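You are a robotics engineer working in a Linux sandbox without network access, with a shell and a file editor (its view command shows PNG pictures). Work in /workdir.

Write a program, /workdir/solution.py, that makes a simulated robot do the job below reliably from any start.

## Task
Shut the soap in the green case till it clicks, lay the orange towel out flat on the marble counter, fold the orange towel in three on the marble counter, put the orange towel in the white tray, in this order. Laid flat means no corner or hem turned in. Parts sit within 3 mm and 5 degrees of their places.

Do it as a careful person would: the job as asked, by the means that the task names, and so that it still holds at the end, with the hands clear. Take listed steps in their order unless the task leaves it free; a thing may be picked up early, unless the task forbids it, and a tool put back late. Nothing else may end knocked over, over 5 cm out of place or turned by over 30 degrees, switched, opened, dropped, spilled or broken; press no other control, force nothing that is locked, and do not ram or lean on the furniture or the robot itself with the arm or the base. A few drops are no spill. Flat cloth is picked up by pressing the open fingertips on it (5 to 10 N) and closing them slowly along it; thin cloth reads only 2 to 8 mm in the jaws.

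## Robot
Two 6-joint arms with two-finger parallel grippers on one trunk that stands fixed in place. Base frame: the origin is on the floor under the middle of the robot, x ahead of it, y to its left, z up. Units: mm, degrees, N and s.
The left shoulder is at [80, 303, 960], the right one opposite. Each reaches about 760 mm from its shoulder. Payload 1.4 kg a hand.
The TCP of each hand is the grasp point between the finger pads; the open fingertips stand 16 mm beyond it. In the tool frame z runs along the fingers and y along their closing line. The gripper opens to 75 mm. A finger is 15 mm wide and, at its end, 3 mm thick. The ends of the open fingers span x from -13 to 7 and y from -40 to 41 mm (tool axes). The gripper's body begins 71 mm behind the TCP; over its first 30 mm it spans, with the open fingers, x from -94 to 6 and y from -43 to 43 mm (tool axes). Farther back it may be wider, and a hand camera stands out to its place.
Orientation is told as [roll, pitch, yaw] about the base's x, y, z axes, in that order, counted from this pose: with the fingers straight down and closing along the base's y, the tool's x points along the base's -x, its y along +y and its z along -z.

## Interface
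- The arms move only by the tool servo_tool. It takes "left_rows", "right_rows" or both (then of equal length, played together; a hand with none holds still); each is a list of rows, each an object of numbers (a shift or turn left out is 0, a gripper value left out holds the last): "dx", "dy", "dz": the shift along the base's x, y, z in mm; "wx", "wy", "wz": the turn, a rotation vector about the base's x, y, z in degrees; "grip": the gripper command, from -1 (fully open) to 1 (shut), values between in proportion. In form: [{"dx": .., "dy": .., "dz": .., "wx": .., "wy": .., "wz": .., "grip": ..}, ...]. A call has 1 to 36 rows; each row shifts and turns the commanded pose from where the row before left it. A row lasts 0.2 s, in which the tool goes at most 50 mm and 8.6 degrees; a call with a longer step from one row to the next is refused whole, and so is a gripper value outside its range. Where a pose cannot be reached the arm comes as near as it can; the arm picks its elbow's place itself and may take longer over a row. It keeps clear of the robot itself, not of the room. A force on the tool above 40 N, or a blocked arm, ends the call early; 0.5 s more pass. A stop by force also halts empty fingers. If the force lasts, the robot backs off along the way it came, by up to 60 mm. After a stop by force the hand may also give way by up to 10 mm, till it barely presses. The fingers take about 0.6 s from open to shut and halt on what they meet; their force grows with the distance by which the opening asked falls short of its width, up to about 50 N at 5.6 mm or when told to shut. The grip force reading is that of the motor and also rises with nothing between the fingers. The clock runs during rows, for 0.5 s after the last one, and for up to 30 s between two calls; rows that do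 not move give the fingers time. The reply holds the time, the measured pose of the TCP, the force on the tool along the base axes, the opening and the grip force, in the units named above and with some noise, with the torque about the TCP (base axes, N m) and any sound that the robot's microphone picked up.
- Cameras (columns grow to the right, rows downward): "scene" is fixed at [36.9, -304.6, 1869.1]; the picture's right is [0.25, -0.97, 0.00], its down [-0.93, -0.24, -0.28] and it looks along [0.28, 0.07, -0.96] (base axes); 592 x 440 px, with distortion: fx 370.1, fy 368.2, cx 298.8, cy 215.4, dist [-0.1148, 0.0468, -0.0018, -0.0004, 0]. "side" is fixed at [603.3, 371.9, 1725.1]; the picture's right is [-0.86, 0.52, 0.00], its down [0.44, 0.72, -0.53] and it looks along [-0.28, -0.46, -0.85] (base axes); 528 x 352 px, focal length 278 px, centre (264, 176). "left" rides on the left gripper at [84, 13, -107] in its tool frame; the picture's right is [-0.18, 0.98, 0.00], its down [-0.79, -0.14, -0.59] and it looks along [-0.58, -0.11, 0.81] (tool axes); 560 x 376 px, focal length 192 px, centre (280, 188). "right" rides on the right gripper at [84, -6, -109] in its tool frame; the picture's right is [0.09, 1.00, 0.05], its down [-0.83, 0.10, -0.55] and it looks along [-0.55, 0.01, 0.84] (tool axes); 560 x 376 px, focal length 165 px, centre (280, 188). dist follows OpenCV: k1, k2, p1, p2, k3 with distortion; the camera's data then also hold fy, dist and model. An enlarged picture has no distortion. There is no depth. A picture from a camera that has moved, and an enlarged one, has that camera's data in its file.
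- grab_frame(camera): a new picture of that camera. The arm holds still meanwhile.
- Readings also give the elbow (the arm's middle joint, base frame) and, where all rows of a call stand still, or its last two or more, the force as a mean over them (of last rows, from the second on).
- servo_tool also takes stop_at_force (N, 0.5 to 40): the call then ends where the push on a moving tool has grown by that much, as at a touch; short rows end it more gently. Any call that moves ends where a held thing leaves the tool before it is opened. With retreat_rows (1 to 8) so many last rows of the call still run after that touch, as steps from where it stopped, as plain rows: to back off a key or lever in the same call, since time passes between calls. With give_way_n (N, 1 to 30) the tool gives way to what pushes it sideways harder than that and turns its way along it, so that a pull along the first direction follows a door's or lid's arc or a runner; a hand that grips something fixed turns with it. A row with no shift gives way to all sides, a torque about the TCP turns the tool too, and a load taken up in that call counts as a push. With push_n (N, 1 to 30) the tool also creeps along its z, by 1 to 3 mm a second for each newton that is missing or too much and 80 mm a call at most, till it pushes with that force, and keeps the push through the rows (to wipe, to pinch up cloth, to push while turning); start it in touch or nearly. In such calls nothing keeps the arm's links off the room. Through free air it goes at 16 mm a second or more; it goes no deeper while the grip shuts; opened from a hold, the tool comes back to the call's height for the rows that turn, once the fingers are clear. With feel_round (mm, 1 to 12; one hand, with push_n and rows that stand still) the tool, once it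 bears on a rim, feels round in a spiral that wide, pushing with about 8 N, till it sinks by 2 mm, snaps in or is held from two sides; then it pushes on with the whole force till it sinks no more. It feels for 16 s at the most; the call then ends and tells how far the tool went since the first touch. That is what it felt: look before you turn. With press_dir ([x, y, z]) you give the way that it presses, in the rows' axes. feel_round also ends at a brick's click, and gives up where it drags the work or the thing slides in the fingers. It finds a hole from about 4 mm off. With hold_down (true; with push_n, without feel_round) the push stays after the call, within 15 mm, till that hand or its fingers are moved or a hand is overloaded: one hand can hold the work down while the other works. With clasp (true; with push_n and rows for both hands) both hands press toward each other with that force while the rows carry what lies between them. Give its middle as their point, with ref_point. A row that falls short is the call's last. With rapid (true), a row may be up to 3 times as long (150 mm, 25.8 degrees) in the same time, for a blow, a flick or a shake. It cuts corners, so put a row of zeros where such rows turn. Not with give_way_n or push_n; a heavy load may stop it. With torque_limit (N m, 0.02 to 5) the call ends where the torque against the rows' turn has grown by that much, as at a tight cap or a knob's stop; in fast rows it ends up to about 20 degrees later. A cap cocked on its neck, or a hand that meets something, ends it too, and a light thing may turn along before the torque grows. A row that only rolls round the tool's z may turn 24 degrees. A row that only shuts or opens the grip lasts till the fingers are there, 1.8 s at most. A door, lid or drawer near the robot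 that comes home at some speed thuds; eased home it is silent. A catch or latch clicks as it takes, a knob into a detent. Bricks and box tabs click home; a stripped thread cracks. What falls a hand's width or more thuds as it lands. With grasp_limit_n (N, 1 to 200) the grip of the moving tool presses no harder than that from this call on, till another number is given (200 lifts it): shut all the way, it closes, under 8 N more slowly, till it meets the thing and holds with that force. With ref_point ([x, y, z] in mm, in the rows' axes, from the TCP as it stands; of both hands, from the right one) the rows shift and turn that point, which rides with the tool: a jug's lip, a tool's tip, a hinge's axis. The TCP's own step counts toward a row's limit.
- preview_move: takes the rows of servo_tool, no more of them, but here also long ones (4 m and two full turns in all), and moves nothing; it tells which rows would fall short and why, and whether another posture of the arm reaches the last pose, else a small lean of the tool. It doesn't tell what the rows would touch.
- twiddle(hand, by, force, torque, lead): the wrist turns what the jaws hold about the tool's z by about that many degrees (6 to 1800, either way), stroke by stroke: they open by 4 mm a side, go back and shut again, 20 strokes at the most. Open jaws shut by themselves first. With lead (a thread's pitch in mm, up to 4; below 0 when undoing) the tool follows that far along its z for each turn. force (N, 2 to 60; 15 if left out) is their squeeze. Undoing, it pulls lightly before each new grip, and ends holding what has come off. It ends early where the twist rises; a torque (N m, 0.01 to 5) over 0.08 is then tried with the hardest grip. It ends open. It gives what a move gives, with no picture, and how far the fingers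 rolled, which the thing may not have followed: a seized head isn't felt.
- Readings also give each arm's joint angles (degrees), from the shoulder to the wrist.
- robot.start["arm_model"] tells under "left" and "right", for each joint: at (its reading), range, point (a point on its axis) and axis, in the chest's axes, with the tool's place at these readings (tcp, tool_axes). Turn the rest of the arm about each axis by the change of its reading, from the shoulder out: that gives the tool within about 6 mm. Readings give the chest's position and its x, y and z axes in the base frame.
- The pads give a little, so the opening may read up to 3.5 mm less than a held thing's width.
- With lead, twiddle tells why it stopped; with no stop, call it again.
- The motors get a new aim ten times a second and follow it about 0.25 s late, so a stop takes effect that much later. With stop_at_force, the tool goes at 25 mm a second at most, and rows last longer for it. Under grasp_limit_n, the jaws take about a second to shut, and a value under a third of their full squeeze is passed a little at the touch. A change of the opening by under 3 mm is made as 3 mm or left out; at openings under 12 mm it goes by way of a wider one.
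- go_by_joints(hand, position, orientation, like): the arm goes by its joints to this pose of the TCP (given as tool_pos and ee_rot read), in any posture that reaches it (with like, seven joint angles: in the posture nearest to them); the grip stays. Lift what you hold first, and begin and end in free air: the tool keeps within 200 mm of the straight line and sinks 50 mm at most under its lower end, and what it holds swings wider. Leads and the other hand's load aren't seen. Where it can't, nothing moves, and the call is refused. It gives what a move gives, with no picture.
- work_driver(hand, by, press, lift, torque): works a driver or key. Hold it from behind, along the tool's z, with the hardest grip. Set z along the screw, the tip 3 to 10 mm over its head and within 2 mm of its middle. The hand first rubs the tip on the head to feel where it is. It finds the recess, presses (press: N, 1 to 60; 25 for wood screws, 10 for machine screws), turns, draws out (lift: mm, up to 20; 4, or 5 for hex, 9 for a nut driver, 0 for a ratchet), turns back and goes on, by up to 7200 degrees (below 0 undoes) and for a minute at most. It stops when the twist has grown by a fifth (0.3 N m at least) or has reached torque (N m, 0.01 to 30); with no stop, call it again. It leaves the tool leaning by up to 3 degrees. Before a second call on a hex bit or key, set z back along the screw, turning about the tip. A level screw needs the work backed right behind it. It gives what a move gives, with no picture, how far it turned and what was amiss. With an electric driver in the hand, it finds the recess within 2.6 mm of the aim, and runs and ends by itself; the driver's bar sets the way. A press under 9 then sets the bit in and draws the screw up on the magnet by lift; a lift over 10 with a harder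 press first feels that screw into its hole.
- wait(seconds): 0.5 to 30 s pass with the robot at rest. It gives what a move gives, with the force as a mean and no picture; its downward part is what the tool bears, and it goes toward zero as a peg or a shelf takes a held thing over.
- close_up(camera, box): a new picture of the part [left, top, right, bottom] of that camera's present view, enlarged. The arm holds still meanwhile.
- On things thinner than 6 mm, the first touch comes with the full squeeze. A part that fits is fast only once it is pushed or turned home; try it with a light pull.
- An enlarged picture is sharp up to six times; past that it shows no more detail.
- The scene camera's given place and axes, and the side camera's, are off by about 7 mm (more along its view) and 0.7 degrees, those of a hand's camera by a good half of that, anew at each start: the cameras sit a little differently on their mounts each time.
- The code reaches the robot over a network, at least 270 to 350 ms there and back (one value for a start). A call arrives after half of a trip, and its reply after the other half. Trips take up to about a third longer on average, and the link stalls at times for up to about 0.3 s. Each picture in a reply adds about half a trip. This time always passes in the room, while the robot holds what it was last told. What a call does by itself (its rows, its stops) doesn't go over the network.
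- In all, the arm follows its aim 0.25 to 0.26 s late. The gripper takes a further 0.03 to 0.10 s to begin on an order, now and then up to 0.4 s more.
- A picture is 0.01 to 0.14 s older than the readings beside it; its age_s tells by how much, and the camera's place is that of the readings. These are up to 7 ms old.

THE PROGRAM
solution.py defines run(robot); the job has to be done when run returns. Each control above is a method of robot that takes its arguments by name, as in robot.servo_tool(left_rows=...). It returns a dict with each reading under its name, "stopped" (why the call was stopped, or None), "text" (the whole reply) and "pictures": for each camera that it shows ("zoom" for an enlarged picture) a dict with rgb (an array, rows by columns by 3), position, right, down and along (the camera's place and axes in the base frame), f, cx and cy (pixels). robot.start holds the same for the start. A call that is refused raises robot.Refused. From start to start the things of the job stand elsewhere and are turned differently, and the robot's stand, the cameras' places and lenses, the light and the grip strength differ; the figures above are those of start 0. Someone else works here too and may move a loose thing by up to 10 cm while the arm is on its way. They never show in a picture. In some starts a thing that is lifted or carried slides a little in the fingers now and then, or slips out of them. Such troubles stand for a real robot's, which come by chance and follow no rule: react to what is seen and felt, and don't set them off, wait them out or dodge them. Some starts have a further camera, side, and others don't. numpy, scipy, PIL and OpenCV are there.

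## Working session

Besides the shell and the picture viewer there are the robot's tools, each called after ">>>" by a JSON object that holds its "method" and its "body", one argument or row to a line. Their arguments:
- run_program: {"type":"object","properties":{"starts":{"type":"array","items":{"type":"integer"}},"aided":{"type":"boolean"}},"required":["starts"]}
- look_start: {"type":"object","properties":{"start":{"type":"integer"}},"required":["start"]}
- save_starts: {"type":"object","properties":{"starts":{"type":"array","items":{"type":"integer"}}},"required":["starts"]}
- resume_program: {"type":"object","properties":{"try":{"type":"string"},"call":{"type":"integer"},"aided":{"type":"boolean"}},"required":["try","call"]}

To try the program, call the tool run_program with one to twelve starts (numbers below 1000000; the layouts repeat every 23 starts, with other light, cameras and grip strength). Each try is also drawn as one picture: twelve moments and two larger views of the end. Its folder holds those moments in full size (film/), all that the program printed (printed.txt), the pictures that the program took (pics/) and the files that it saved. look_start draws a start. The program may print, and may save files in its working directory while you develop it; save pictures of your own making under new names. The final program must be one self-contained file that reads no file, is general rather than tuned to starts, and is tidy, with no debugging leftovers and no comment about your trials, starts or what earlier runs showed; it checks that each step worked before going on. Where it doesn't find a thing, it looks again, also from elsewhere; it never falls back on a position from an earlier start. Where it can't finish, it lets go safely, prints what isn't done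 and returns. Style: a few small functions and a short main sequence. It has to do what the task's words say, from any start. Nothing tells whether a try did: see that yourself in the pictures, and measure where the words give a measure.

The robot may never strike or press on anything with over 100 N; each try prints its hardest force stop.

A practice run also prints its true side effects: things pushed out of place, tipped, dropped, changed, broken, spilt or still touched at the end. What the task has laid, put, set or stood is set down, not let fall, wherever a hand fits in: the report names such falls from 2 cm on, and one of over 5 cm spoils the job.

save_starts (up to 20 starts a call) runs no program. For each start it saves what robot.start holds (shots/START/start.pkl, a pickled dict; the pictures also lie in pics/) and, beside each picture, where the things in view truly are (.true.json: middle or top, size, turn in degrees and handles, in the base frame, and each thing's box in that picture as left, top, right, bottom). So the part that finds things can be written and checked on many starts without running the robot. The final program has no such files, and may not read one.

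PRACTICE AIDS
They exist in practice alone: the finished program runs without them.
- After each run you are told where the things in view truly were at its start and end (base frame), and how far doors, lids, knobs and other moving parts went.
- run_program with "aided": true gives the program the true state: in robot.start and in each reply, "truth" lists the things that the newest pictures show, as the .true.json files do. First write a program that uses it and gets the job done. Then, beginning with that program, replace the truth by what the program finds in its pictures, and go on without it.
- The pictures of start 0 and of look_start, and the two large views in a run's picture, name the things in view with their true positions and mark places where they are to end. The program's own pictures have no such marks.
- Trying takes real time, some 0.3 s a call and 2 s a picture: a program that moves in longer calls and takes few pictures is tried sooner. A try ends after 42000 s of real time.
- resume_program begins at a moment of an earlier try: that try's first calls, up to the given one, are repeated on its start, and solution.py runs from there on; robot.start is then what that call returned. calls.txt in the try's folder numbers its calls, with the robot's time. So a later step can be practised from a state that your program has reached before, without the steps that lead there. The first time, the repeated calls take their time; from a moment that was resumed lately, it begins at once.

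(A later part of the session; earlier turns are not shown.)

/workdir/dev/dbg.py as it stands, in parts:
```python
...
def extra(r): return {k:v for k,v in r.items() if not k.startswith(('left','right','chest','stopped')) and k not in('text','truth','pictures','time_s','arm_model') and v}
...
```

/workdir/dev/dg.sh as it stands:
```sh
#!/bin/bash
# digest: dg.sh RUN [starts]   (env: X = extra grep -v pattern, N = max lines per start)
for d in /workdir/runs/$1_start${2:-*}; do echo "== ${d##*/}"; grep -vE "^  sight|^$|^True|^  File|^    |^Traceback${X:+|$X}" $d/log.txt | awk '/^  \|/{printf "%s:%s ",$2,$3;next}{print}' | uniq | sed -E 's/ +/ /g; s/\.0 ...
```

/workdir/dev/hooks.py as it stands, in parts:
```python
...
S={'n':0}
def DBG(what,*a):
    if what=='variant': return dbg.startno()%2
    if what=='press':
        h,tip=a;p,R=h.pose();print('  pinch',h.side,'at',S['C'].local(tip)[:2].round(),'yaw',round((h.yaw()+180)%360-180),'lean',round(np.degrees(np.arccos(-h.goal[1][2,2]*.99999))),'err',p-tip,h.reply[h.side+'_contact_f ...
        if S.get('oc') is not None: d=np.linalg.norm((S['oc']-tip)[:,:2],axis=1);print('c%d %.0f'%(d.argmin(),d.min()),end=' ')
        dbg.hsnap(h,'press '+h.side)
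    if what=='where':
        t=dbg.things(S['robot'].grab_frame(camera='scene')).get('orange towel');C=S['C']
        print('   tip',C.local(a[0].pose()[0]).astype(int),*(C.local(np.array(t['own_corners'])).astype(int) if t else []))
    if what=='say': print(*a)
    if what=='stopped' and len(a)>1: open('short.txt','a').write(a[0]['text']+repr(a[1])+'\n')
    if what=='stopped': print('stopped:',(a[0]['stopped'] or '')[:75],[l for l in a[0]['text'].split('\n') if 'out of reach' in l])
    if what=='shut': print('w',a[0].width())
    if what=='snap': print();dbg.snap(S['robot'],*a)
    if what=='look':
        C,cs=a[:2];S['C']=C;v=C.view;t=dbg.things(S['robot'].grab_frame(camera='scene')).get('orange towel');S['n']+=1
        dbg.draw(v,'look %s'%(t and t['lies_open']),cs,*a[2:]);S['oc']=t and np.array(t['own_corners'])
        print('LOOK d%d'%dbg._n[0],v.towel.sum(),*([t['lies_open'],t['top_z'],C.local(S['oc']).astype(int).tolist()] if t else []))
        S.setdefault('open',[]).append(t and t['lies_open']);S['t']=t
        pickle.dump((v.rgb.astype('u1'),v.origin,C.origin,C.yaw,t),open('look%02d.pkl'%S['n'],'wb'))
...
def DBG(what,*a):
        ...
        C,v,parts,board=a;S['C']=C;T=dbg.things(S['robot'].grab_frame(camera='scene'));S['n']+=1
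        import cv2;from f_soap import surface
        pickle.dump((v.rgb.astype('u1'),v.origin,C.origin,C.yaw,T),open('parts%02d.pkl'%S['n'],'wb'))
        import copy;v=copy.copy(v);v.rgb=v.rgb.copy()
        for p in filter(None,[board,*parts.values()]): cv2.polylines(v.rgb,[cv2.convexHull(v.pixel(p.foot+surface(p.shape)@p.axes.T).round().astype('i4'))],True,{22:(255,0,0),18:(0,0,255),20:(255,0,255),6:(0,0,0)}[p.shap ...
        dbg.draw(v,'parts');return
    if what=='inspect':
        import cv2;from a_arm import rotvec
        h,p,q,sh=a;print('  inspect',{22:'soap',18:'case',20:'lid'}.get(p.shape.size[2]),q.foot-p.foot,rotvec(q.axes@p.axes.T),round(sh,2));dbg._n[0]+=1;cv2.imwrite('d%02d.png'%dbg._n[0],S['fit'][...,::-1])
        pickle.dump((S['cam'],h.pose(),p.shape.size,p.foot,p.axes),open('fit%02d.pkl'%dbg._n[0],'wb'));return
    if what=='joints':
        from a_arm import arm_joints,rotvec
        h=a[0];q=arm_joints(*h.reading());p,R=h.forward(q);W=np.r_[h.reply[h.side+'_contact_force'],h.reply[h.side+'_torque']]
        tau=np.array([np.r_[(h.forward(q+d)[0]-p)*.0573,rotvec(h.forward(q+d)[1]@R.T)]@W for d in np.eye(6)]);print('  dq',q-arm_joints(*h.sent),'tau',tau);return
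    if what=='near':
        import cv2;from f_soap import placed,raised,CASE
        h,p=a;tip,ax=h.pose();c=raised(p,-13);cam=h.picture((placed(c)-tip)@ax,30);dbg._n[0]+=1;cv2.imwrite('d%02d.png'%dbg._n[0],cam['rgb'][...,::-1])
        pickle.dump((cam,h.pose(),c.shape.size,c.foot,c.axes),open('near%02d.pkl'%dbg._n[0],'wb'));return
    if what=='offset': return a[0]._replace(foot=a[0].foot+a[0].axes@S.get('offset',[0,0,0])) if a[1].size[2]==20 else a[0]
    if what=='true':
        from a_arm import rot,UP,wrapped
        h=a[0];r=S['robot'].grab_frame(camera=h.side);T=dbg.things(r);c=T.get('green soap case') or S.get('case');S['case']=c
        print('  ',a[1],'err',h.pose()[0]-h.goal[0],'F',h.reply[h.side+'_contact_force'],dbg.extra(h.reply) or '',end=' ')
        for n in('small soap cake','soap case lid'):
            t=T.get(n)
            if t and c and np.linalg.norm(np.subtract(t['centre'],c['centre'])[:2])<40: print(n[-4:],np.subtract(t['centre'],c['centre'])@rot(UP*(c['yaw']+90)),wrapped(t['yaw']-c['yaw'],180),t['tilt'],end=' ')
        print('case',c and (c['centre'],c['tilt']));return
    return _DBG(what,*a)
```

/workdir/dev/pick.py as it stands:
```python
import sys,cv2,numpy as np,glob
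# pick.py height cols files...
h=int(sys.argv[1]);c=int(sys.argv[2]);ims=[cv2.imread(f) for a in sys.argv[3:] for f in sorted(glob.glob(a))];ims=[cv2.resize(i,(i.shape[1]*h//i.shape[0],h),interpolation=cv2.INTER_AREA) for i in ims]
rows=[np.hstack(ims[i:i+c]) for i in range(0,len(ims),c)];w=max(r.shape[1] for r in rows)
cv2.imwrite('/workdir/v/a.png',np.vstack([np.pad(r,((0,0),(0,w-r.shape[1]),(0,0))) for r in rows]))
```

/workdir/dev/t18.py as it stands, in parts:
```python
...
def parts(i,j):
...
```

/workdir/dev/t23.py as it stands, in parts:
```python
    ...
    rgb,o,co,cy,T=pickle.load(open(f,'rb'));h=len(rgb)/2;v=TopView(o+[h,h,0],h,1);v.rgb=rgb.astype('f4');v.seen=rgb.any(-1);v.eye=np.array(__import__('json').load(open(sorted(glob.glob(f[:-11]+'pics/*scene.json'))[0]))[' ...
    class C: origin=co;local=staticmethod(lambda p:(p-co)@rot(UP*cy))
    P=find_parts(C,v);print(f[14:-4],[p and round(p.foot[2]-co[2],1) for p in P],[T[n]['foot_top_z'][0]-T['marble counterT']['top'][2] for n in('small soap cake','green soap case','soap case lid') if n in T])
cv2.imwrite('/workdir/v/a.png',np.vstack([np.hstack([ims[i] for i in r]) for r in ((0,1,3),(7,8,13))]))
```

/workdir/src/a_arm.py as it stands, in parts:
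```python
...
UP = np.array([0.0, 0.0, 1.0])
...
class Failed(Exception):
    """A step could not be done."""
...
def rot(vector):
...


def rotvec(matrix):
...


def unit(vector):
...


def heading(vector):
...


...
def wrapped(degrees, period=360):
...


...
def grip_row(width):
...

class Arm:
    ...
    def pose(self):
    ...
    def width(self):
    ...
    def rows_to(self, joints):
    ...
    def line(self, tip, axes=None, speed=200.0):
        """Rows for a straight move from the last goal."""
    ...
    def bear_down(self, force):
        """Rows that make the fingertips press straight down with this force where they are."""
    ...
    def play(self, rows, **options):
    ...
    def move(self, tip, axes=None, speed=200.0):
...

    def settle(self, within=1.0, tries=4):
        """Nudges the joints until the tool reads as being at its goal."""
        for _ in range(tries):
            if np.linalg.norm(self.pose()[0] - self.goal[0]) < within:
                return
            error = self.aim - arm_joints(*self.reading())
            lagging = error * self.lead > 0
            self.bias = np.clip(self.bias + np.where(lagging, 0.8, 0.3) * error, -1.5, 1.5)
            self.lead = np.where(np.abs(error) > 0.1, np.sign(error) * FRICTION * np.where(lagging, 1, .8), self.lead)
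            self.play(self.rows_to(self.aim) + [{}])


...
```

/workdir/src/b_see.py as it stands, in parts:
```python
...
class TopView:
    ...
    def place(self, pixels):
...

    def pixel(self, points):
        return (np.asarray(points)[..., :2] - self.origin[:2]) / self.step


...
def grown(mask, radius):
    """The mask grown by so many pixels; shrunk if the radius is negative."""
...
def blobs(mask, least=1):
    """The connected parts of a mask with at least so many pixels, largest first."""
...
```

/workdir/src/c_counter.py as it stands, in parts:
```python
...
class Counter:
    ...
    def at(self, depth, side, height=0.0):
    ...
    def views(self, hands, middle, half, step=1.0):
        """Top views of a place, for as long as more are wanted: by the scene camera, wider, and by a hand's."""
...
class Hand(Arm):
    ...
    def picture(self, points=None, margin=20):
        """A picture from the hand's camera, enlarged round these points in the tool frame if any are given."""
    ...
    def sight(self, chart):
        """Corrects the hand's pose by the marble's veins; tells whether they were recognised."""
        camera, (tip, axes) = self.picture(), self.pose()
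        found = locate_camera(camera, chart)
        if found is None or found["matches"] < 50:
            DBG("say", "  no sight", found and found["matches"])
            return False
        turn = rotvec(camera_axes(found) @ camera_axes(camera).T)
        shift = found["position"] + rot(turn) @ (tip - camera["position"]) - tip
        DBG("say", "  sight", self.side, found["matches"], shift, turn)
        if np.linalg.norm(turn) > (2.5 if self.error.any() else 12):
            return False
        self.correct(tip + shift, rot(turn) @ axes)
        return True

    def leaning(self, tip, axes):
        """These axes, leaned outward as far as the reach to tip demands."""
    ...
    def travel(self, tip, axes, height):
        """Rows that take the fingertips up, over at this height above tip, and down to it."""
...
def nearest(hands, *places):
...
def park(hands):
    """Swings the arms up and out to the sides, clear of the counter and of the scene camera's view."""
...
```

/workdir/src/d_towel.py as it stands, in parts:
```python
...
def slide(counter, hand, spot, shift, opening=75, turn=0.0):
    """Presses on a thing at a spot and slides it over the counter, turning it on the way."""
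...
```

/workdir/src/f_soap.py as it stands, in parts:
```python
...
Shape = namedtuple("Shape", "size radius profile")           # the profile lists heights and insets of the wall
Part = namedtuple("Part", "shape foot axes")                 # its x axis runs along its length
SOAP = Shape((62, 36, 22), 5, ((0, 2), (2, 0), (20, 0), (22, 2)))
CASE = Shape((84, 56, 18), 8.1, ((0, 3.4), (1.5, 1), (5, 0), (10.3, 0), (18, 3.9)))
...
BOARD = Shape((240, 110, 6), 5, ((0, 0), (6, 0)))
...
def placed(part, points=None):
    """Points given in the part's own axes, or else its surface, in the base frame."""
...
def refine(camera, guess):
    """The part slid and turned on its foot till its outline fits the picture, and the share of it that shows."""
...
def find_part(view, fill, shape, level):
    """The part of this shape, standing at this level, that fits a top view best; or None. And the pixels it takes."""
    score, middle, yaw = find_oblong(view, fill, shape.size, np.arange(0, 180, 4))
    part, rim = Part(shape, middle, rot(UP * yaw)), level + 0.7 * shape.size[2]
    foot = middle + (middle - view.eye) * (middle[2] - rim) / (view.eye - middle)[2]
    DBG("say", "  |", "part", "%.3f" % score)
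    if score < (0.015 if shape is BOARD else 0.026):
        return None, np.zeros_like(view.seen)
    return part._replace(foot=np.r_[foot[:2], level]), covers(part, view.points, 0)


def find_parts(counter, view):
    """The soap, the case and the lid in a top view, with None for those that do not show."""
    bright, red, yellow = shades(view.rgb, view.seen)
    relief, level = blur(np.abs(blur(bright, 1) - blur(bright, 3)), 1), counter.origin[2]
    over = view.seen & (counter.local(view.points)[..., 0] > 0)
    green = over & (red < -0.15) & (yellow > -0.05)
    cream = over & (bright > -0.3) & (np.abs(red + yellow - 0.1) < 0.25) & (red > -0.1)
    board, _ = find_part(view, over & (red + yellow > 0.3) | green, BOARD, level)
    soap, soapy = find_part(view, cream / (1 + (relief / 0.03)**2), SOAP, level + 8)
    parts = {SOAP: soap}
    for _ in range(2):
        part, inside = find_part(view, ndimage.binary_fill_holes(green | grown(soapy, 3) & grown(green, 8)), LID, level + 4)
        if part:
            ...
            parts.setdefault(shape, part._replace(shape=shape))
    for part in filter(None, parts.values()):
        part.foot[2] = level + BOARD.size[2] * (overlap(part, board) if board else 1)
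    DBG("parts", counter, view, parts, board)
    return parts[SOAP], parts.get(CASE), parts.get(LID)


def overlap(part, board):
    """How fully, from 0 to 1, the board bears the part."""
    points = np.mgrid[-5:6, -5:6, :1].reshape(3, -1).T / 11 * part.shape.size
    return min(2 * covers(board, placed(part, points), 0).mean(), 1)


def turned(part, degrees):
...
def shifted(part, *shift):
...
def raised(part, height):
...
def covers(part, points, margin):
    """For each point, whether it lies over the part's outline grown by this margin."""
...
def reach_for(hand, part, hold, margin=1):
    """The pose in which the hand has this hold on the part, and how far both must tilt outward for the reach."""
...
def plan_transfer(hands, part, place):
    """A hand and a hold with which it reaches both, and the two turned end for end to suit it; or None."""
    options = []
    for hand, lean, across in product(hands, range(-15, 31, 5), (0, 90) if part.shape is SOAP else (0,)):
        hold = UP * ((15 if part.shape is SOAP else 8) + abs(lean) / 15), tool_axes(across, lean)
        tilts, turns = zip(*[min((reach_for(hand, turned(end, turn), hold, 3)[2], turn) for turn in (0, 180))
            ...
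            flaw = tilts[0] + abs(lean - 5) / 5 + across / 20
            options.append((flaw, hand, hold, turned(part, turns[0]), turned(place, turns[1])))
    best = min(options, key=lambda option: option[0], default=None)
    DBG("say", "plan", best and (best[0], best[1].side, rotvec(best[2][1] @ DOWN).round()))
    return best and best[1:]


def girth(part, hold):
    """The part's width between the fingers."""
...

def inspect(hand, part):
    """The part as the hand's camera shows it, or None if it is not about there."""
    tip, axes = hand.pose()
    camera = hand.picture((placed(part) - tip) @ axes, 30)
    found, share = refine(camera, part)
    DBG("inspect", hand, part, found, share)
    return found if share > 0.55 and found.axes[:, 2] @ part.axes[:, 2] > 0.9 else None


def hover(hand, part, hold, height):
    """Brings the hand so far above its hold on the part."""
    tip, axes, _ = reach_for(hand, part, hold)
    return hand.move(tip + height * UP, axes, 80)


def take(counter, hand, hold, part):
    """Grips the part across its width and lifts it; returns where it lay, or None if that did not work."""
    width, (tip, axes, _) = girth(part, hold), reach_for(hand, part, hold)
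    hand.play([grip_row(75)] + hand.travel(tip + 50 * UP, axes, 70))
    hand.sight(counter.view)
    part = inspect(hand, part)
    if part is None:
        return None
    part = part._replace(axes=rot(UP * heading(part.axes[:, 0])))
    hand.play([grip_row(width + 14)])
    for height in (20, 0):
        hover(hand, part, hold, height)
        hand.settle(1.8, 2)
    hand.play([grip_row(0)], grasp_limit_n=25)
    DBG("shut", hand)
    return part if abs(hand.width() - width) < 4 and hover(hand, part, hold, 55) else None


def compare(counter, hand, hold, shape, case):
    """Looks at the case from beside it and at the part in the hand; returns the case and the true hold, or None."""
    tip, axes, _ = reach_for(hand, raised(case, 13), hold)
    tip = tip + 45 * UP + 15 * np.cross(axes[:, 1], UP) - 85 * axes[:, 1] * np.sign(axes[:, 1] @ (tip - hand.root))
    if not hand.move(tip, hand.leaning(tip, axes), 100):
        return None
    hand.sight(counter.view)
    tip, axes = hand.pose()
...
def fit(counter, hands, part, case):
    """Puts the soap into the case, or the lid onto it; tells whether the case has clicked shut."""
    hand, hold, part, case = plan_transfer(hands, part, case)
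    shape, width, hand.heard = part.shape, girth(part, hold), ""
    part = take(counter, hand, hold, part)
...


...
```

```bash
cd /workdir && python3 - <<'E'
p='src/f_soap.py';s=open(p).read()
s=s.replace("    if score < (0.015 if shape is BOARD else 0.026):","    if score < 0.026:")
s=s.replace('''    board, _ = find_part(view, over & (red + yellow > 0.3) | green, BOARD, level)
''','''    board = find_board(counter, view, grown(grown(over & (red + yellow > 0.3), -4), 4))
''')
s=s.replace('''def find_parts(counter, view):
    """The soap, the case and the lid in a top view, with None for those that do not show."""''','''def find_board(counter, view, wood):
    """The board whose wood shows between the things on it, or None."""
    for blob in blobs(grown(wood, 25), 20000):
        middle, size, yaw = cv2.minAreaRect(np.float32(view.points[blob & wood][:, :2]))
        if abs(max(size) - BOARD.size[0]) < 35 and abs(min(size) - BOARD.size[1]) < 20:
            yaw = counter.yaw + wrapped(yaw + 90 * (size[0] < size[1]) - counter.yaw, 180)
            return Part(BOARD, view.lowered(middle, counter.origin[2] + 4), rot(UP * yaw))
    return None


def find_parts(counter, view):
    """The board, the soap, the case and the lid in a top view, with None for those that do not show."""''')
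s=s.replace('''    part, rim = Part(shape, middle, rot(UP * yaw)), level + 0.7 * shape.size[2]
    foot = middle + (middle - view.eye) * (middle[2] - rim) / (view.eye - middle)[2]
''','''    part = Part(shape, middle, rot(UP * yaw))
''').replace("part._replace(foot=np.r_[foot[:2], level])","part._replace(foot=view.lowered(middle, level))").replace("standing at this level, that fits a top view best","whose rim at this level fits a top view best").replace("of this shape, whose","of this shape whose")
s=s.replace("SOAP, level + 8)","SOAP, level + 24)").replace("LID, level + 4)","LID, level + 15)")
s=s.replace("BOARD.size[2] * (overlap(part, board) if board else 1)","BOARD.size[2] * (min(2 * overlap(part, board), 1)**0.4 if board else 1)")
s=s.replace("    return parts[SOAP], parts.get(CASE)","    return board, parts[SOAP], parts.get(CASE)")
s=s.replace('''"""How fully, from 0 to 1, the board bears the part."""''','''"""The share of the part that lies over the board."""''').replace("/ 11 * part.shape.size","/ 10.5 * part.shape.size").replace("min(2 * covers(board, placed(part, points), 0).mean(), 1)","covers(board, placed(part, points), 0).mean()")
s=s.replace("((15 if part.shape is SOAP else 8) + abs(lean) / 15)","((14 if part.shape is SOAP else 6) + abs(lean) / 12)")
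a=s.index('def inspect')
s=s[:a]+'''def inspect(hand, part):
    """The part as the hand's camera shows it, or None if it is not about there."""
    tip, axes = hand.pose()
    found, share = refine(hand.picture((placed(part) - tip) @ axes, 30), part)
    DBG("inspect", hand, part, found, share)
    return found if share > 0.5 else None


def hover(hand, part, hold, height, within=np.inf):
    """Brings the hand so far above its hold on the part."""
    tip, axes, _ = reach_for(hand, part, hold)
    return hand.move(tip + height * UP, axes, 80) and hand.settle(within)


def take(counter, hand, hold, part):
    """Grips the part and lifts it; returns where it lay and the hold that the hand got, or None."""
    width, (tip, axes, _) = girth(part, hold), reach_for(hand, part, hold)
    hand.play([grip_row(75)] + hand.travel(tip + 50 * UP, axes, 70))
    hand.sight(counter.view)
    part = inspect(hand, part)
    if part and hand.play([grip_row(width + 12)]) and hover(hand, part, hold, 20, 2) and hover(hand, part, hold, 0, 1.5):
        hand.play([grip_row(0)], grasp_limit_n=25)
        tip, axes = hand.pose()
        axes = part.axes.T @ axes
        got = (tip - part.foot) @ part.axes, rot(np.degrees(np.cross(axes[:, 1], hold[1][:, 1]))) @ axes
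        DBG("shut", hand)
        if abs(hand.width() - width) < 4 and hover(hand, part, hold, 55):
            return part, got
    release(hand, width + 12)
    return None


def compare(counter, hand, hold, shape, case):
    """Looks at the case from beside it and at the part in the hand; returns the case and the true hold, or None."""
    tip, axes, _ = reach_for(hand, raised(case, 13), hold)
    tip = tip + 45 * UP + 15 * np.cross(axes[:, 1], UP) - 85 * axes[:, 1] * np.sign(axes[:, 1] @ (tip - hand.root))
    if not hand.move(tip, hand.leaning(tip, axes), 100):
        return None
    hand.sight(counter.view)
    tip, axes = hand.pose()
    case, held = inspect(hand, case), inspect(hand, Part(shape, tip - axes @ hold[1].T @ hold[0], axes @ hold[1].T))
    return case and held and (case, ((tip - held.foot) @ held.axes, held.axes.T @ axes))


def release(hand, opening):
    """Opens the fingers and draws them up."""
    hand.play([grip_row(opening)] + hand.line(hand.goal[0] + 45 * UP, speed=70))
    DBG("true", hand, "free")


def set_down(hand, hold, place):
    """Sets what the hand still holds down at a place."""
    if hand.width() > 30 and hover(hand, place, hold, 55):
        hover(hand, place, hold, 0)
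    release(hand, girth(place, hold) + 12)


def transfer(counter, plan, seat):
    """Carries the part to a seat, given in the case's axes; returns the case as it was found, or None."""
    hand, hold, part, case = plan
    taken = take(counter, hand, hold, part)
    found = taken and compare(counter, hand, taken[1], part.shape, case)
    if found:
        case, hold = found
        steps = ((45, 4), (18, 2), (0, 1)) if part.shape is SOAP else ((40, 4), (14, 1.5), (0, np.inf))
        if all(hover(hand, shifted(case, *seat), hold, *step) for step in steps):
            DBG("true", hand, "down")
            release(hand, girth(part, hold) + (5 if part.shape is SOAP else 19))
            return case
    if taken:
        set_down(hand, taken[1], taken[0])
    return None


def put_soap_in(counter, plan):
    """Lays the soap into the case; tells whether it lies in the middle of it."""
    case = transfer(counter, plan, (0, 0, 9))
    case = case and inspect(plan.hand, case)
    soap = case and inspect(plan.hand, raised(case, 4)._replace(shape=SOAP))
    DBG("say", "  seen", soap and (soap.foot - case.foot) @ case.axes)
    return bool(soap) and np.linalg.norm((soap.foot - case.foot)[:2]) < 2 and abs(rotvec(soap.axes @ case.axes.T)[2]) < 3.5


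def square_up(hand, hold, case):
    """Squeezes lid and case flush at their sides and pushes the lid's end flush, so that it drops over the lip."""
    hand.play([grip_row(75)])
    hover(hand, case, hold, -1, 2)
    hand.play([grip_row(0)], grasp_limit_n=10)
    DBG("true", hand, "squeezed")
    release(hand, 72)
    hand.play([grip_row(20)])
    for along, height in ((-68, 45), (-68, 17), (-43, 17), (-58, 19), (-58, 45)):
        hover(hand, shifted(case, along, 0, 0), hold, height, 3)
    DBG("true", hand, "pushed")


def press_home(hand, case):
    """Presses on the middle of the lid, harder and harder, until it clicks."""
    top = raised(case, 32).foot
    hand.play(hand.line(top + 18 * UP, speed=80) + hand.line(top, speed=40))
    for force in (6, 12, 18, 24, 30):
        if "snap" in hand.heard or not hand.play(hand.bear_down(force) + [{}]):
            break
    DBG("true", hand, force)
    hand.play(hand.bear_down(0) + [{}] + hand.line(top + 50 * UP, speed=100))
    return "snap" in hand.heard


def put_lid_on(counter, plan):
    """Lays the lid on the case and presses it home; tells whether it has clicked."""
    plan.hand.heard = ""
    case = transfer(counter, plan, (-3, 0, 16))
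    if case:
        square_up(plan.hand, plan.hold, case)
    return bool(case) and press_home(plan.hand, shifted(case, 5, 0, 0))


def uncover(counter, hands, lid, place):
    """Takes a lid that has not clicked off the case again."""
    plan = plan_transfer(hands, raised(lid, 15), place)
    taken = plan and take(counter, plan.hand, plan.hold, plan.part)
    if taken:
        set_down(plan.hand, taken[1], plan.place)


def needed_slide(hand, plan, board, part, case, lid):
    """What has to be slid before the part can go to the case: a part, its goal on the board and a turn; or None."""
    def spot(each):
        return (each.foot - board.foot) @ board.axes

    borne, (x, y, _) = overlap(case, board), spot(case)
    if 0 < borne < 0.75:
        return (case, (np.clip(x, -75, 75), 0), 0) if borne > 0.2 else (case, (1.2 * x, 1.2 * y), 0)
    if not plan:
        front, back = sorted((part, case), key=lambda each: spot(each)[0])
        moved, x = (front, -70) if spot(front)[0] > -45 else (back, min(spot(front)[0] + 105, spot(back)[0]))
        turn = wrapped(heading(moved.foot - hand.root) - heading(moved.axes[:, 0]), 180)
        return moved, (x, 0 if overlap(moved, board) > 0.1 else spot(moved)[1]), np.clip(turn, -50, 50)
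    fingers = placed(part, np.outer([1, -1], plan.hold[1][:, 1]) * (girth(part, plan.hold) / 2 + 4))
    for other in (case, lid):
        if covers(other, fingers, 5).any() and not covers(other, part.foot, 0):
            front, back = sorted((part, other), key=lambda each: spot(each)[0])
            return back, (spot(back) + 15 * unit(spot(back) - spot(front)))[:2], 0
    return None


def look_for_soap(counter, hands, lid_moved):
    """The board, the soap, the case and the lid; the soap and the case are None while the lid covers them."""
    park(hands)
    for view in counter.views(hands, counter.at(190, counter.span[1] + 50, 15), 230):
        board, soap, case, lid = find_parts(counter, view)
        if board and lid and lid_moved and (case is None or covers(case, lid.foot, 0)):
            return board, None, None, lid
        if board and soap and case and lid:
            return board, soap, case, lid
    raise Failed("the soap, its case or its lid is not in sight")


def shut_soap(counter, hands):
    """Puts the soap into its case and presses the lid on until it clicks."""
    inside, lid_place = False, None
    for _ in range(DBG("tries", 24)):
        board, soap, case, lid = look_for_soap(counter, hands, lid_place)
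        if not case:
            uncover(counter, hands, lid, lid_place)
            continue
        if covers(case, soap.foot, 0):
            soap.foot[2] = case.foot[2] + (4 if covers(case, placed(soap), -1).all() else 12)
        else:
            inside = False
        part = lid if inside else soap
        plan, hand = plan_transfer(hands, part, case), nearest(hands, part.foot, case.foot)
        needed = needed_slide(hand, plan, board, part, case, lid)
        if needed:
            moved, (x, y), turn = needed
            top = (26 if covers(case, soap.foot, 0) else 6) if moved is case else 20
            slide(counter, hand, raised(moved, top - 6).foot, (shifted(board, x, y, 0).foot - moved.foot) * [1, 1, 0], 24, turn)
        elif not inside:
            inside = put_soap_in(counter, plan)
        elif put_lid_on(counter, plan):
            return
        else:
            lid_place = lid
    raise Failed("the lid does not click shut")
'''
s=s.replace('''            options.append((flaw, hand, hold, turned(part, turns[0]), turned(place, turns[1])))
    best = min(options, key=lambda option: option[0], default=None)''','''            options.append(Transfer(flaw, hand, hold, turned(part, turns[0]), turned(place, turns[1])))
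    best = min(options, key=lambda option: option.flaw, default=None)''').replace("return best and best[1:]","return best").replace("    hand, hold, part, case = plan\n","    _, hand, hold, part, case = plan\n")
s=s.replace('''SOAP = Shape(''','''Transfer = namedtuple("Transfer", "flaw hand hold part place")   # the hold is the fingertips' pose in the part's axes
SOAP = Shape(''')
open(p,'w').write(s)
p='src/b_see.py';s=open(p).read()
s=s.replace('''    def pixel(self, points):''','''    def lowered(self, place, level):
        """Where a point at this level lies that shows at this place in the view."""
        ray = np.r_[place[:2], self.origin[2]] - self.eye
        return self.eye + ray * (level - self.eye[2]) / ray[2]

    def pixel(self, points):''')
open(p,'w').write(s)
p='src/a_arm.py';s=open(p).read()
s=s.replace('''    def settle(self, within=1.0, tries=4):
        """Nudges the joints until the tool reads as being at its goal."""''','''    def settle(self, within, tries=6):
        """Nudges the joints until the tool reads as being at its goal; tells whether nothing has stopped it."""''').replace('''< within:
                return
''','''< within:
                break
''').replace('''            self.play(self.rows_to(self.aim) + [{}])
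''','''            if not self.play(self.rows_to(self.aim) + [{}]):
                return False
        return True
''')
open(p,'w').write(s)
p='dev/hooks.py';s=open(p).read()
s=s.replace("    if what=='near':","    if what=='tries': return S.get('tries',7)\n    if what=='near':")
s=s.replace("print('  ',a[1],'err',h.pose()[0]-h.goal[0],'F',h.reply[h.side+'_contact_force'],dbg.extra(h.reply) or '',end=' ')","print('  ',a[1],*(['err',h.pose()[0]-h.goal[0]] if a[1]=='down' else []),dbg.extra(h.reply) or '',end=' ');sg=1 if not c or rot(UP*(c['yaw']+90))[:,0]@h.goal[1][:,0]<0 else np.array([-1,-1,1])")
s=s.replace("for n in('small soap cake','soap case lid'):","for n in('soap case lid','small soap cake'):").replace("print(n[-4:],np.subtract(t['centre'],c['centre'])@rot(UP*(c['yaw']+90)),wrapped(t['yaw']-c['yaw'],180),t['tilt'],end=' ')","print(n[-4:],np.subtract(t['centre'],c['centre'])@rot(UP*(c['yaw']+90))*sg,wrapped(t['yaw']-c['yaw'],180),t['tilt'],end=' ');break")
s=s.replace("print('case',c and (c['centre'],c['tilt']));return","print(*(['case',c and (c['centre'],c['yaw'],c['tilt'])] if a[1] in('slid','pushed','squeezed') else []),*([T['soap case lid']['centre'],T['soap case lid']['yaw']] if a[1]=='slid' and 'soap case lid' in T else []));return")
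s=s.replace(".get(p.shape.size[2]),q.foot-p.foot,rotvec(q.axes@p.axes.T),round(sh,2))",".get(p.shape.size[2]),(q.foot-p.foot)[:2].round(),round(sh,2),end=' ')").replace("print('  inspect',","print('  i',")
s=s.replace("if what=='shut': print('w',a[0].width())","if what=='shut': print('w',a[0].width())")
open(p,'w').write(s)
p='src/c_counter.py';s=open(p).read()
s=s.replace('''DBG("say", "  no sight", found and found["matches"])''','''DBG("sight", found and found["matches"])''').replace('''DBG("say", "  sight", self.side,''','''DBG("sight", self.side,''')
open(p,'w').write(s)
p='dev/hooks.py';s=open(p).read()
s=s.replace("    if what=='near':","    if what=='sight': print(*a,file=open('sight.txt','a'));return len(a)==1 and print('ns',end=' ')\n    if what=='near':")
open(p,'w').write(s)
s=open('/workdir/dev/t23.py').read()
s=s.replace("origin=co;","origin=co;yaw=cy;").replace("P=find_parts(C,v)","P=find_parts(C,v);P=P[1:] if P[0] else P")
open('/workdir/dev/t23.py','w').write(s)
E
python3 dev/t23.py | sed 's/np.float64//g' | grep -v '(6.0), (6.0), (6.0)\] \[[56].0, [56].0, [56]'
```

```text
039_start15/parts01 [(6.0), (6.0), (5.3)] [6.0, 6.0, 0.0]
039_start26/parts01 [None, None, None, None] [6.0, 6.0, 6.0]
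041_start26/parts01 [(6.0), (6.0), (5.9)] [6.0, 6.0, 6.0]
042_start26/parts01 [(6.0), (6.0), (5.9)] [6.0, 6.0, 6.0]
042_start11/parts08 [(3.0), (5.3), (6.0)] [5.0, -1.0, 5.0]
042_start11/parts09 [(0.0), (4.7), (6.0)] [5.0, -1.0, 5.0]
```

>>> {"method": "run_program", "body": {
  "starts": [26,11,6,19],
  "aided": true
}}

```text
start 26: the program ran to its end; ended at 405 s after 222 calls; force stops 0; side effects: none; picture: runs/043_start26/film.png
truly, at the start (base frame, mm): green soap case middle [582.0, 154.0, 783.0], turned -36.0 degrees; small soap cake middle [515.0, 191.0, 785.0], turned 5.0 degrees; soap case lid middle [709.0, 212.0, 784.0], turned -63.0 degrees; orange towel middle [640.0, -401.0, 787.0], its own corners [[590.0, -318.0, 771.0], [720.0, -393.0, 771.0], [801.0, -382.0, 774.0], [552.0, -485.0, 774.0]], 32% lying open; marble counter top [581.0, 205.0, 768.0], turned -87.0 degrees; white tray top [592.0, 387.0, 772.0], turned 1.0 degrees; white tray middle [592.0, 387.0, 781.0], turned 1.0 degrees
truly, at the end (base frame, mm): green soap case middle [520.0, 189.0, 783.0], turned -67.0 degrees; small soap cake middle [520.0, 190.0, 790.0], turned -73.0 degrees; soap case lid middle [709.0, 212.0, 784.0], turned -63.0 degrees; orange towel middle [640.0, -401.0, 787.0], its own corners [[590.0, -318.0, 771.0], [720.0, -393.0, 771.0], [801.0, -382.0, 774.0], [552.0, -485.0, 774.0]], 32% lying open; marble counter top [581.0, 205.0, 768.0], turned -87.0 degrees; white tray top [592.0, 387.0, 772.0], turned 1.0 degrees; soap board middle [590.0, 188.0, 771.0], turned -1.0 degrees; white tray middle [592.0, 387.0, 781.0], turned 1.0 degrees; crusher lever middle [783.0, 127.0, 912.0], turned to 80.0 degrees (shut 0.0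, open 80.0); tablet crusher middle [774.0, 54.0, 801.0], turned -7.0 degrees; comb middle [777.0, 416.0, 771.0], turned -89.0 degrees; top hearing drawer middle [624.0, -8.0, 586.0], slid to 0.0 (shut 0.0, open 380.0); top tablet drawer middle [601.0, 421.0, 586.0], slid to 0.0 (shut 0.0, open 380.0); right hearing aid middle [888.0, 206.0, 777.0], turned -115.0 degrees; hearing aid dish middle [898.0, 227.0, 775.0], turned -115.0 degrees; toothbrush middle [870.0, 379.0, 777.0], turned -126.0 degrees
truly, parts that move: top hearing drawer slides from 0 (shut) to 380 (open) mm: 0 at the start, 0 to 0 on the way, 0 at the end; crusher lever turns from 0 (shut) to 80 (open) degrees: 80 at the start, 80 to 80 on the way, 80 at the end; sunday lid turns from 0 (shut) to 115 (open) degrees: -0 at the start, -0 to -0 on the way, -0 at the end; monday lid turns from 0 (shut) to 115 (open) degrees: -0 at the start, -0 to -0 on the way, -0 at the end; tuesday lid turns from 0 (shut) to 115 (open) degrees: -0 at the start, -0 to -0 on the way, -0 at the end; wednesday lid turns from 0 (shut) to 115 (open) degrees: -0 at the start, -0 to -0 on the way, -0 at the end; thursday lid turns from 0 (shut) to 115 (open) degrees: -0 at the start, -0 to -0 on the way, -0 at the end; friday lid turns from 0 (shut) to 115 (open) degrees: -0 at the start, -0 to -0 on the way, -0 at the end
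None  Failed('the lid does not click shut')

start 11: the program ran to its end; ended at 300 s after 163 calls; force stops 0; side effects: none; picture: runs/043_start11/film.png
truly, at the start (base frame, mm): green soap case middle [370.0, 134.0, 772.0], turned -100.0 degrees; small soap cake middle [291.0, 73.0, 773.0], turned -21.0 degrees; soap case lid middle [484.0, 92.0, 772.0], turned 112.0 degrees; orange towel middle [355.0, -433.0, 775.0], its own corners [[333.0, -338.0, 759.0], [433.0, -447.0, 759.0], [507.0, -483.0, 764.0], [218.0, -488.0, 762.0]], 35% lying open; marble counter top [395.0, 137.0, 757.0], turned -93.0 degrees; white tray top [432.0, 288.0, 760.0], turned -1.0 degrees; white tray middle [432.0, 288.0, 769.0], turned -1.0 degrees; tablet counting tray middle [520.0, -236.0, 761.0], turned -122.0 degrees; tablet middle [527.0, -187.0, 763.0], turned -32.0 degrees; medicine cup middle [518.0, -399.0, 777.0], turned -3.0 degrees; medicine cup middle [588.0, -402.0, 777.0], turned -3.0 degrees; blue face flannel middle [586.0, 519.0, 762.0], its own corners [[552.0, 431.0, 759.0], [553.0, 433.0, 765.0], [547.0, 600.0, 765.0], [543.0, 600.0, 759.0]], 56% lying open; wednesday lid middle [644.0, -244.0, 780.0], turned to -0.0 degrees (shut 0.0, open 115.0); thursday lid middle [643.0, -272.0, 780.0], turned to -0.0 degrees (shut 0.0, open 115.0); tuesday lid middle [645.0, -216.0, 780.0], turned to -0.0 degrees (shut 0.0, open 115.0); friday lid middle [641.0, -300.0, 780.0], turned to -0.0 degrees (shut 0.0, open 115.0)
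truly, at the end (base frame, mm): green soap case middle [366.0, 84.0, 772.0], turned -100.0 degrees; small soap cake middle [363.0, 87.0, 785.0], turned -69.0 degrees; soap case lid middle [484.0, 92.0, 772.0], turned 112.0 degrees; orange towel middle [355.0, -433.0, 775.0], its own corners [[333.0, -338.0, 759.0], [433.0, -447.0, 759.0], [507.0, -483.0, 764.0], [218.0, -488.0, 762.0]], 35% lying open; marble counter top [395.0, 137.0, 757.0], turned -93.0 degrees; white tray top [432.0, 288.0, 760.0], turned -1.0 degrees; soap board middle [382.0, 84.0, 759.0], turned -7.0 degrees; white tray middle [432.0, 288.0, 769.0], turned -1.0 degrees; top hearing drawer middle [418.0, -79.0, 574.0], slid to 0.0 (shut 0.0, open 380.0); tablet crusher middle [607.0, -35.0, 789.0], turned -22.0 degrees; crusher lever middle [635.0, 33.0, 901.0], turned to 80.0 degrees (shut 0.0, open 80.0); grey face flannel middle [351.0, -646.0, 762.0], its own corners [[452.0, -690.0, 759.0], [451.0, -688.0, 765.0], [253.0, -689.0, 765.0], [253.0, -693.0, 759.0]], 55% lying open; tablet middle [503.0, -226.0, 763.0], turned -32.0 degrees; tablet middle [479.0, -264.0, 763.0], turned -32.0 degrees; tablet counting tray middle [520.0, -236.0, 761.0], turned -122.0 degrees; tablet middle [537.0, -247.0, 763.0], turned -32.0 degrees
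truly, parts that move: wednesday lid turns from 0 (shut) to 115 (open) degrees: -0 at the start, -0 to -0 on the way, -0 at the end; thursday lid turns from 0 (shut) to 115 (open) degrees: -0 at the start, -0 to -0 on the way, -0 at the end; tuesday lid turns from 0 (shut) to 115 (open) degrees: -0 at the start, -0 to -0 on the way, -0 at the end; friday lid turns from 0 (shut) to 115 (open) degrees: -0 at the start, -0 to -0 on the way, -0 at the end; top hearing drawer slides from 0 (shut) to 380 (open) mm: 0 at the start, 0 to 0 on the way, 0 at the end; crusher lever turns from 0 (shut) to 80 (open) degrees: 80 at the start, 80 to 80 on the way, 80 at the end; sunday lid turns from 0 (shut) to 115 (open) degrees: -0 at the start, -0 to -0 on the way, -0 at the end; monday lid turns from 0 (shut) to 115 (open) degrees: -0 at the start, -0 to -0 on the way, -0 at the end
None  Failed('the lid does not click shut')

start 6: the program ran to its end; ended at 115 s after 49 calls; force stops 0; side effects: none; picture: runs/043_start6/film.png
truly, at the start (base frame, mm): green soap case middle [512.0, 157.0, 778.0], turned 171.0 degrees; small soap cake middle [440.0, 147.0, 779.0], turned -1.0 degrees; soap case lid middle [633.0, 226.0, 779.0], turned -53.0 degrees; orange towel middle [522.0, -370.0, 782.0], its own corners [[493.0, -277.0, 766.0], [601.0, -378.0, 765.0], [678.0, -408.0, 768.0], [388.0, -430.0, 768.0]], 35% lying open; marble counter top [528.0, 223.0, 763.0], turned -87.0 degrees; white tray top [532.0, 398.0, 767.0], turned 5.0 degrees; soap board middle [545.0, 220.0, 766.0], turned 6.0 degrees; white tray middle [532.0, 398.0, 775.0], turned 5.0 degrees
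truly, at the end (base frame, mm): green soap case middle [506.0, 195.0, 778.0], turned 170.0 degrees; small soap cake middle [440.0, 147.0, 779.0], turned -1.0 degrees; soap case lid middle [633.0, 226.0, 779.0], turned -53.0 degrees; orange towel middle [522.0, -370.0, 782.0], its own corners [[493.0, -277.0, 766.0], [601.0, -378.0, 765.0], [678.0, -408.0, 768.0], [388.0, -430.0, 768.0]], 35% lying open; marble counter top [528.0, 223.0, 763.0], turned -87.0 degrees; white tray top [532.0, 398.0, 767.0], turned 5.0 degrees
truly, parts that move: top hearing drawer slides from 0 (shut) to 380 (open) mm: 63.9 at the start, 63.9 to 63.9 on the way, 63.9 at the end; crusher lever turns from 0 (shut) to 80 (open) degrees: 80 at the start, 80 to 80 on the way, 80 at the end; tuesday lid turns from 0 (shut) to 115 (open) degrees: -0 at the start, -0 to -0 on the way, -0 at the end; monday lid turns from 0 (shut) to 115 (open) degrees: -0 at the start, -0 to -0 on the way, -0 at the end; wednesday lid turns from 0 (shut) to 115 (open) degrees: -0 at the start, -0 to -0 on the way, -0 at the end; saturday lid turns from 0 (shut) to 115 (open) degrees: -0 at the start, -0 to -0 on the way, -0 at the end; friday lid turns from 0 (shut) to 115 (open) degrees: -0 at the start, -0 to -0 on the way, -0 at the end; thursday lid turns from 0 (shut) to 115 (open) degrees: -0 at the start, -0 to -0 on the way, -0 at the end
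None  Failed('the soap, its case or its lid is not in sight')

start 19: the program ran to its end; ended at 439 s after 267 calls; force stops 0; side effects: none; picture: runs/043_start19/film.png
truly, at the start (base frame, mm): green soap case middle [365.0, 50.0, 783.0], turned -63.0 degrees; small soap cake middle [342.0, 144.0, 788.0], turned -29.0 degrees; soap case lid middle [543.0, 111.0, 787.0], turned -142.0 degrees; orange towel middle [476.0, -445.0, 790.0], its own corners [[448.0, -348.0, 774.0], [556.0, -453.0, 773.0], [633.0, -479.0, 778.0], [342.0, -507.0, 775.0]], 35% lying open; marble counter top [437.0, 149.0, 771.0], turned -85.0 degrees; white tray top [452.0, 331.0, 775.0], turned 5.0 degrees; white tray middle [452.0, 331.0, 783.0], turned 5.0 degrees; tablet counting tray middle [622.0, -208.0, 776.0], turned -67.0 degrees; blue face flannel middle [575.0, 552.0, 776.0], its own corners [[553.0, 461.0, 774.0], [554.0, 462.0, 780.0], [525.0, 627.0, 780.0], [522.0, 627.0, 774.0]], 56% lying open; medicine cup middle [630.0, -366.0, 791.0], turned 5.0 degrees; soap board middle [445.0, 138.0, 774.0], turned -1.0 degrees; comb middle [625.0, 366.0, 773.0], turned -87.0 degrees; top tablet drawer middle [381.0, 360.0, 589.0], slid to 69.3 (shut 0.0, open 380.0); tuesday lid middle [292.0, 453.0, 568.0], turned to -0.0 degrees (shut 0.0, open 115.0); monday lid middle [288.0, 481.0, 568.0], turned to -0.0 degrees (shut 0.0, open 115.0); sunday lid middle [285.0, 509.0, 568.0], turned to -0.0 degrees (shut 0.0, open 115.0)
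truly, at the end (base frame, mm): green soap case middle [383.0, 44.0, 780.0], turned -74.0 degrees; small soap cake middle [380.0, 44.0, 786.0], turned -72.0 degrees; soap case lid middle [383.0, 44.0, 793.0], turned -74.0 degrees; orange towel middle [476.0, -445.0, 790.0], its own corners [[448.0, -348.0, 774.0], [556.0, -453.0, 773.0], [633.0, -479.0, 778.0], [342.0, -507.0, 775.0]], 35% lying open; marble counter top [437.0, 149.0, 771.0], turned -85.0 degrees; white tray top [452.0, 331.0, 775.0], turned 5.0 degrees; soap board middle [444.0, 138.0, 774.0], turned -1.0 degrees; crusher lever middle [660.0, 86.0, 915.0], turned to 80.0 degrees (shut 0.0, open 80.0); white tray middle [452.0, 331.0, 783.0], turned 5.0 degrees; tablet middle [586.0, -174.0, 777.0], turned 23.0 degrees; top hearing drawer middle [488.0, -63.0, 589.0], slid to 0.0 (shut 0.0, open 380.0); tablet crusher middle [703.0, 26.0, 804.0], turned 36.0 degrees; tablet middle [603.0, -216.0, 777.0], turned 23.0 degrees; tablet counting tray middle [622.0, -208.0, 776.0], turned -67.0 degrees; sunday lid middle [727.0, -113.0, 794.0], turned to -0.0 degrees (shut 0.0, open 115.0); left hearing aid middle [697.0, 252.0, 780.0], turned -34.0 degrees
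truly, parts that move: top tablet drawer slides from 0 (shut) to 380 (open) mm: 69.3 at the start, 69.3 to 69.3 on the way, 69.3 at the end; tuesday lid turns from 0 (shut) to 115 (open) degrees: -0 at the start, -0 to -0 on the way, -0 at the end; monday lid turns from 0 (shut) to 115 (open) degrees: -0 at the start, -0 to -0 on the way, -0 at the end; sunday lid turns from 0 (shut) to 115 (open) degrees: -0 at the start, -0 to -0 on the way, -0 at the end; top hearing drawer slides from 0 (shut) to 380 (open) mm: 0 at the start, 0 to 0 on the way, 0 at the end; crusher lever turns from 0 (shut) to 80 (open) degrees: 80 at the start, 80 to 80 on the way, 80 at the end; wednesday lid turns from 0 (shut) to 115 (open) degrees: -0 at the start, -0 to -0 on the way, -0 at the end; thursday lid turns from 0 (shut) to 115 (open) degrees: -0 at the start, -0 to -0 on the way, -0 at the end
None
```

```bash
cd /workdir; N=22 dev/dg.sh 043 | sed -E 's/part:0\.0//g'
```

```text
== 043_start11
46 54 52 plan (0 'left' array([0. -5. 0.]))
ns pinch left at [131 134.] yaw -28 lean 5 err [-1.7 -0.7 3.5] 6.4 slid case ([366 84 771] -100 0) [484 92 772] 112
45 55 53 plan (0 'left' array([0. -5. 0.]))
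 i soap [0 1.] 0.83 w 35.4
ns i case [-0 1.] 1 i soap [-2 -3.] 0.75 down err [0.9 -0.8 8.5] cake [-0.7 3.9 20 ] 0 0 
 free cake [-3.5 2.4 13 ] 31 90 
 i case [-0 -4.] 0.92 i soap [1 8.] 0.75 seen [-0.8 7.5 4 ]
26 53 52 plan (0 'left' array([0. -5. 0.]))
 i soap [-5 -11.] 0.67 w 0
 free cake [-3.5 2.4 13 ] 31 90 
 seen None
26 53 51 plan (0 'left' array([0. -5. 0.]))
 i soap [-5 -11.] 0.6 w 0
 free cake [-3.5 2.4 13 ] 31 90 
 seen None
26 53 51 plan (0 'left' array([0. -5. 0.]))
 i soap [-4 -11.] 0.62 w 0
 free cake [-3.5 2.4 13 ] 31 90 
 seen None
26 53 52 plan (0 'left' array([0. -5. 0.]))
 i soap [-5 -11.] 0.58 w 0
 free cake [-3.5 2.4 13 ] 31 90 
== 043_start19
46 54 52 plan (0 'left' array([0. -5. 0.]))
 pinch left at [80 76.] yaw -38 lean 5 err [-1.9 -0.4 11.1] 9.4 slid case ([355 32 780] -64 0) [543 111 787] -142
46 52 51 plan (0 'left' array([0. -5. 0.]))
 i soap [2 1.] 1 w 35.6
 i case [1 1.] 1 i soap [2 1.] 0.96 down err [1.5 -0.8 2.1] cake [-1.3 -0.4 12 ] -2 0 
 free cake [-1.3 -0.4 7 ] -2 0 
 i case [-5 5.] 0.85 i soap [3 5.] 0.99 seen [4.7 3.5 4 ]
41 52 49 plan (0 'left' array([0. -5. 0.]))
 i soap [1 -1.] 1 w 38.4
 i case [-24 14.] 0.08 i soap [-0 -2.] 0.93 free cake [2.9 4.2 6 ] 0 0 
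 seen None
41 53 52 plan (0 'left' array([0. -5. 0.]))
 i soap [0 -1.] 0.99 w 35.3
 i case [2 0.] 1 i soap [1 -1.] 0.95 down err [-0.1 0.8 -0.2] cake [0.9 -0.4 8 ] 0 4 
 free cake [-0.4 -0.9 6 ] 0 0 
 i case [-1 1.] 1 i soap [-1 -1.] 0.99 seen [-1.6 -0.6 4 ]
37 52 50 plan (2 'left' array([0. -15. 0.]))
 i lid [-2 -2.] 0.85 w 55.8
 i case [1 2.] 1 i lid [-1 -0.] 0.66 down err [2.2 -2.4 2.2] lid [-5.2 -4.3 21 ] 0 1 
 free lid [-8.6 -7.1 17 ] 1 16 
 squeezed lid [-9.1 -5.8 17 ] 3 15 case ([347 41 780] -66 0)
 free lid [-10 -7.6 17 ] 2 16 
== 043_start26
44 52 51 plan (7.5 'left' array([16. -16. 89.]))
 i soap [3 1.] 0.6 w 61.2
 i case [-2 -2.] 0.77 i soap [1 2.] 0.57 down err [-2.6 -1.1 -1.7] cake [2.6 -1.8 8 ] 0 1 
 free cake [4 -2.1 7 ] 1 0 
 i case [-0 -0.] 0.81 i soap [-5 -0.] 0.81 seen [3.2 -3.9 4 ]
37 51 51 plan (7.5 'left' array([16. -16. 89.]))
 i soap [2 -5.] 0.59 w 64.1
 i case [-15 -33.] 0.13 i soap [-7 3.] 0.63 free cake [-4.6 2.9 7 ] 0 0 
 seen None
34 52 51 plan (7.5 'left' array([16. -16. 89.]))
 i soap [3 -5.] 0.58 w 61.2
 i case [-3 -1.] 0.8 i soap [-4 3.] 0.62 down err [-0.1 0.1 2.1] cake [-2 1 16.] 0 1 
 free cake [-3 4 7.] 0 0 
 i case [-0 2.] 0.57 i soap [1 -3.] 0.55 seen [2 2.3 4 ]
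38 54 51 plan (4 'left' array([-0. 15. 0.]))
 i soap [0 -1.] 0.95 w 38
 i case [-10 -8.] 0 i soap [-0 -2.] 0.77 free cake [2.2 -4.6 7 ] 0 0 
 seen None
36 53 51 plan (4 'left' array([-0. 15. 0.]))
 i soap [-0 -1.] 0.79 w 38
 i case [-29 4.] 0.2 i soap [-1 -0.] 0.86 free cake [2.4 -3.2 7 ] 0 0 
 seen None
== 043_start6
38 54 54 plan (0 'left' array([0. -5. 0.]))
 pinch left at [137 165.] yaw -17 lean 5 err [-1.6 1 6.3] 5.1 slid case ([506 195 778] 170 0) [633 226 779] -53
39 55 54 39 55 54 21 48 43 a_arm.Failed: the soap its case or its lid is not in sight
```

```bash
cd /workdir/runs && ls 043_start26/fit* | head -6 | tr '\n' ' '; ls 043_start11/fit* | head -6| tr '\n' ' '; ls 043_start19/fit* | head -6| tr '\n' ' '; echo; head -5 043_start26/sight.txt 043_start11/sight.txt 043_start19/sight.txt; grep -h True 043_start*/log.txt | head -8; python3 ../dev/pick.py 200 5 $(for s in 26 11 19; do ls 043_start$s/fit* | head -5 | sed 's/fit/d/; s/pkl/png/'; done)
```

```text
043_start26/fit02.pkl 043_start26/fit03.pkl 043_start26/fit04.pkl 043_start26/fit05.pkl 043_start26/fit06.pkl 043_start26/fit08.pkl 043_start11/fit04.pkl 043_start11/fit05.pkl 043_start11/fit06.pkl 043_start11/fit07.pkl 043_start11/fit08.pkl 043_start11/fit10.pkl 043_start19/fit04.pkl 043_start19/fit05.pkl 043_start19/fit06.pkl 043_start19/fit07.pkl 043_start19/fit08.pkl 043_start19/fit10.pkl 
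==> 043_start26/sight.txt <==
left 184 [-13.5 -21.5  -2.4] [-0.3 -1.8  2.5]
right 223 [-12.4 -16.6  -0.5] [-1.5  1.2 -1.9]
left 93 [-1.2 -3.6  1.2] [-0.4 -0.  -0. ]
left 110 [ 0.7  4.2 -1.2] [ 0.1 -0.4  0.4]
left 122 [-0.4 -3.   0.9] [-0.   0.  -0.1]

==> 043_start11/sight.txt <==
left 152 [-3.5  6.1  7.7] [ 1.  -2.7  0.9]
right 184 [-5.9  5.5 13.3] [ 0.4  2.5 -1.8]
48
left 65 [ 2.2 -5.   2.9] [-0.3  0.2  0.2]
43

==> 043_start19/sight.txt <==
left 180 [ 1.2 10.4 -1.7] [ 1.4 -1.6 -1.1]
right 196 [ 4.  9. -0.] [ 0.1 -1.9 -1. ]
left 75 [1.4 3.8 0.5] [-0.1 -0.4 -0.1]
left 67 [ 1.3 -5.1  1.4] [-0.8  0.1 -0.2]
left 101 [-3.4  0.4 -0.4] [ 0.1 -0.1  0.4]
True [-1.9  0.9  5.4]
True [-1.5 -2.5 -0.1]
True [-7.8 -5.2  6.6]
True [-11.1  -2.5   8.6]
True [-4.7  1.1  2.8]
True [-5.2 -3.   6.5]
True [-8.  -3.5  3.9]
True [-3.3  2.5 -0.7]
```

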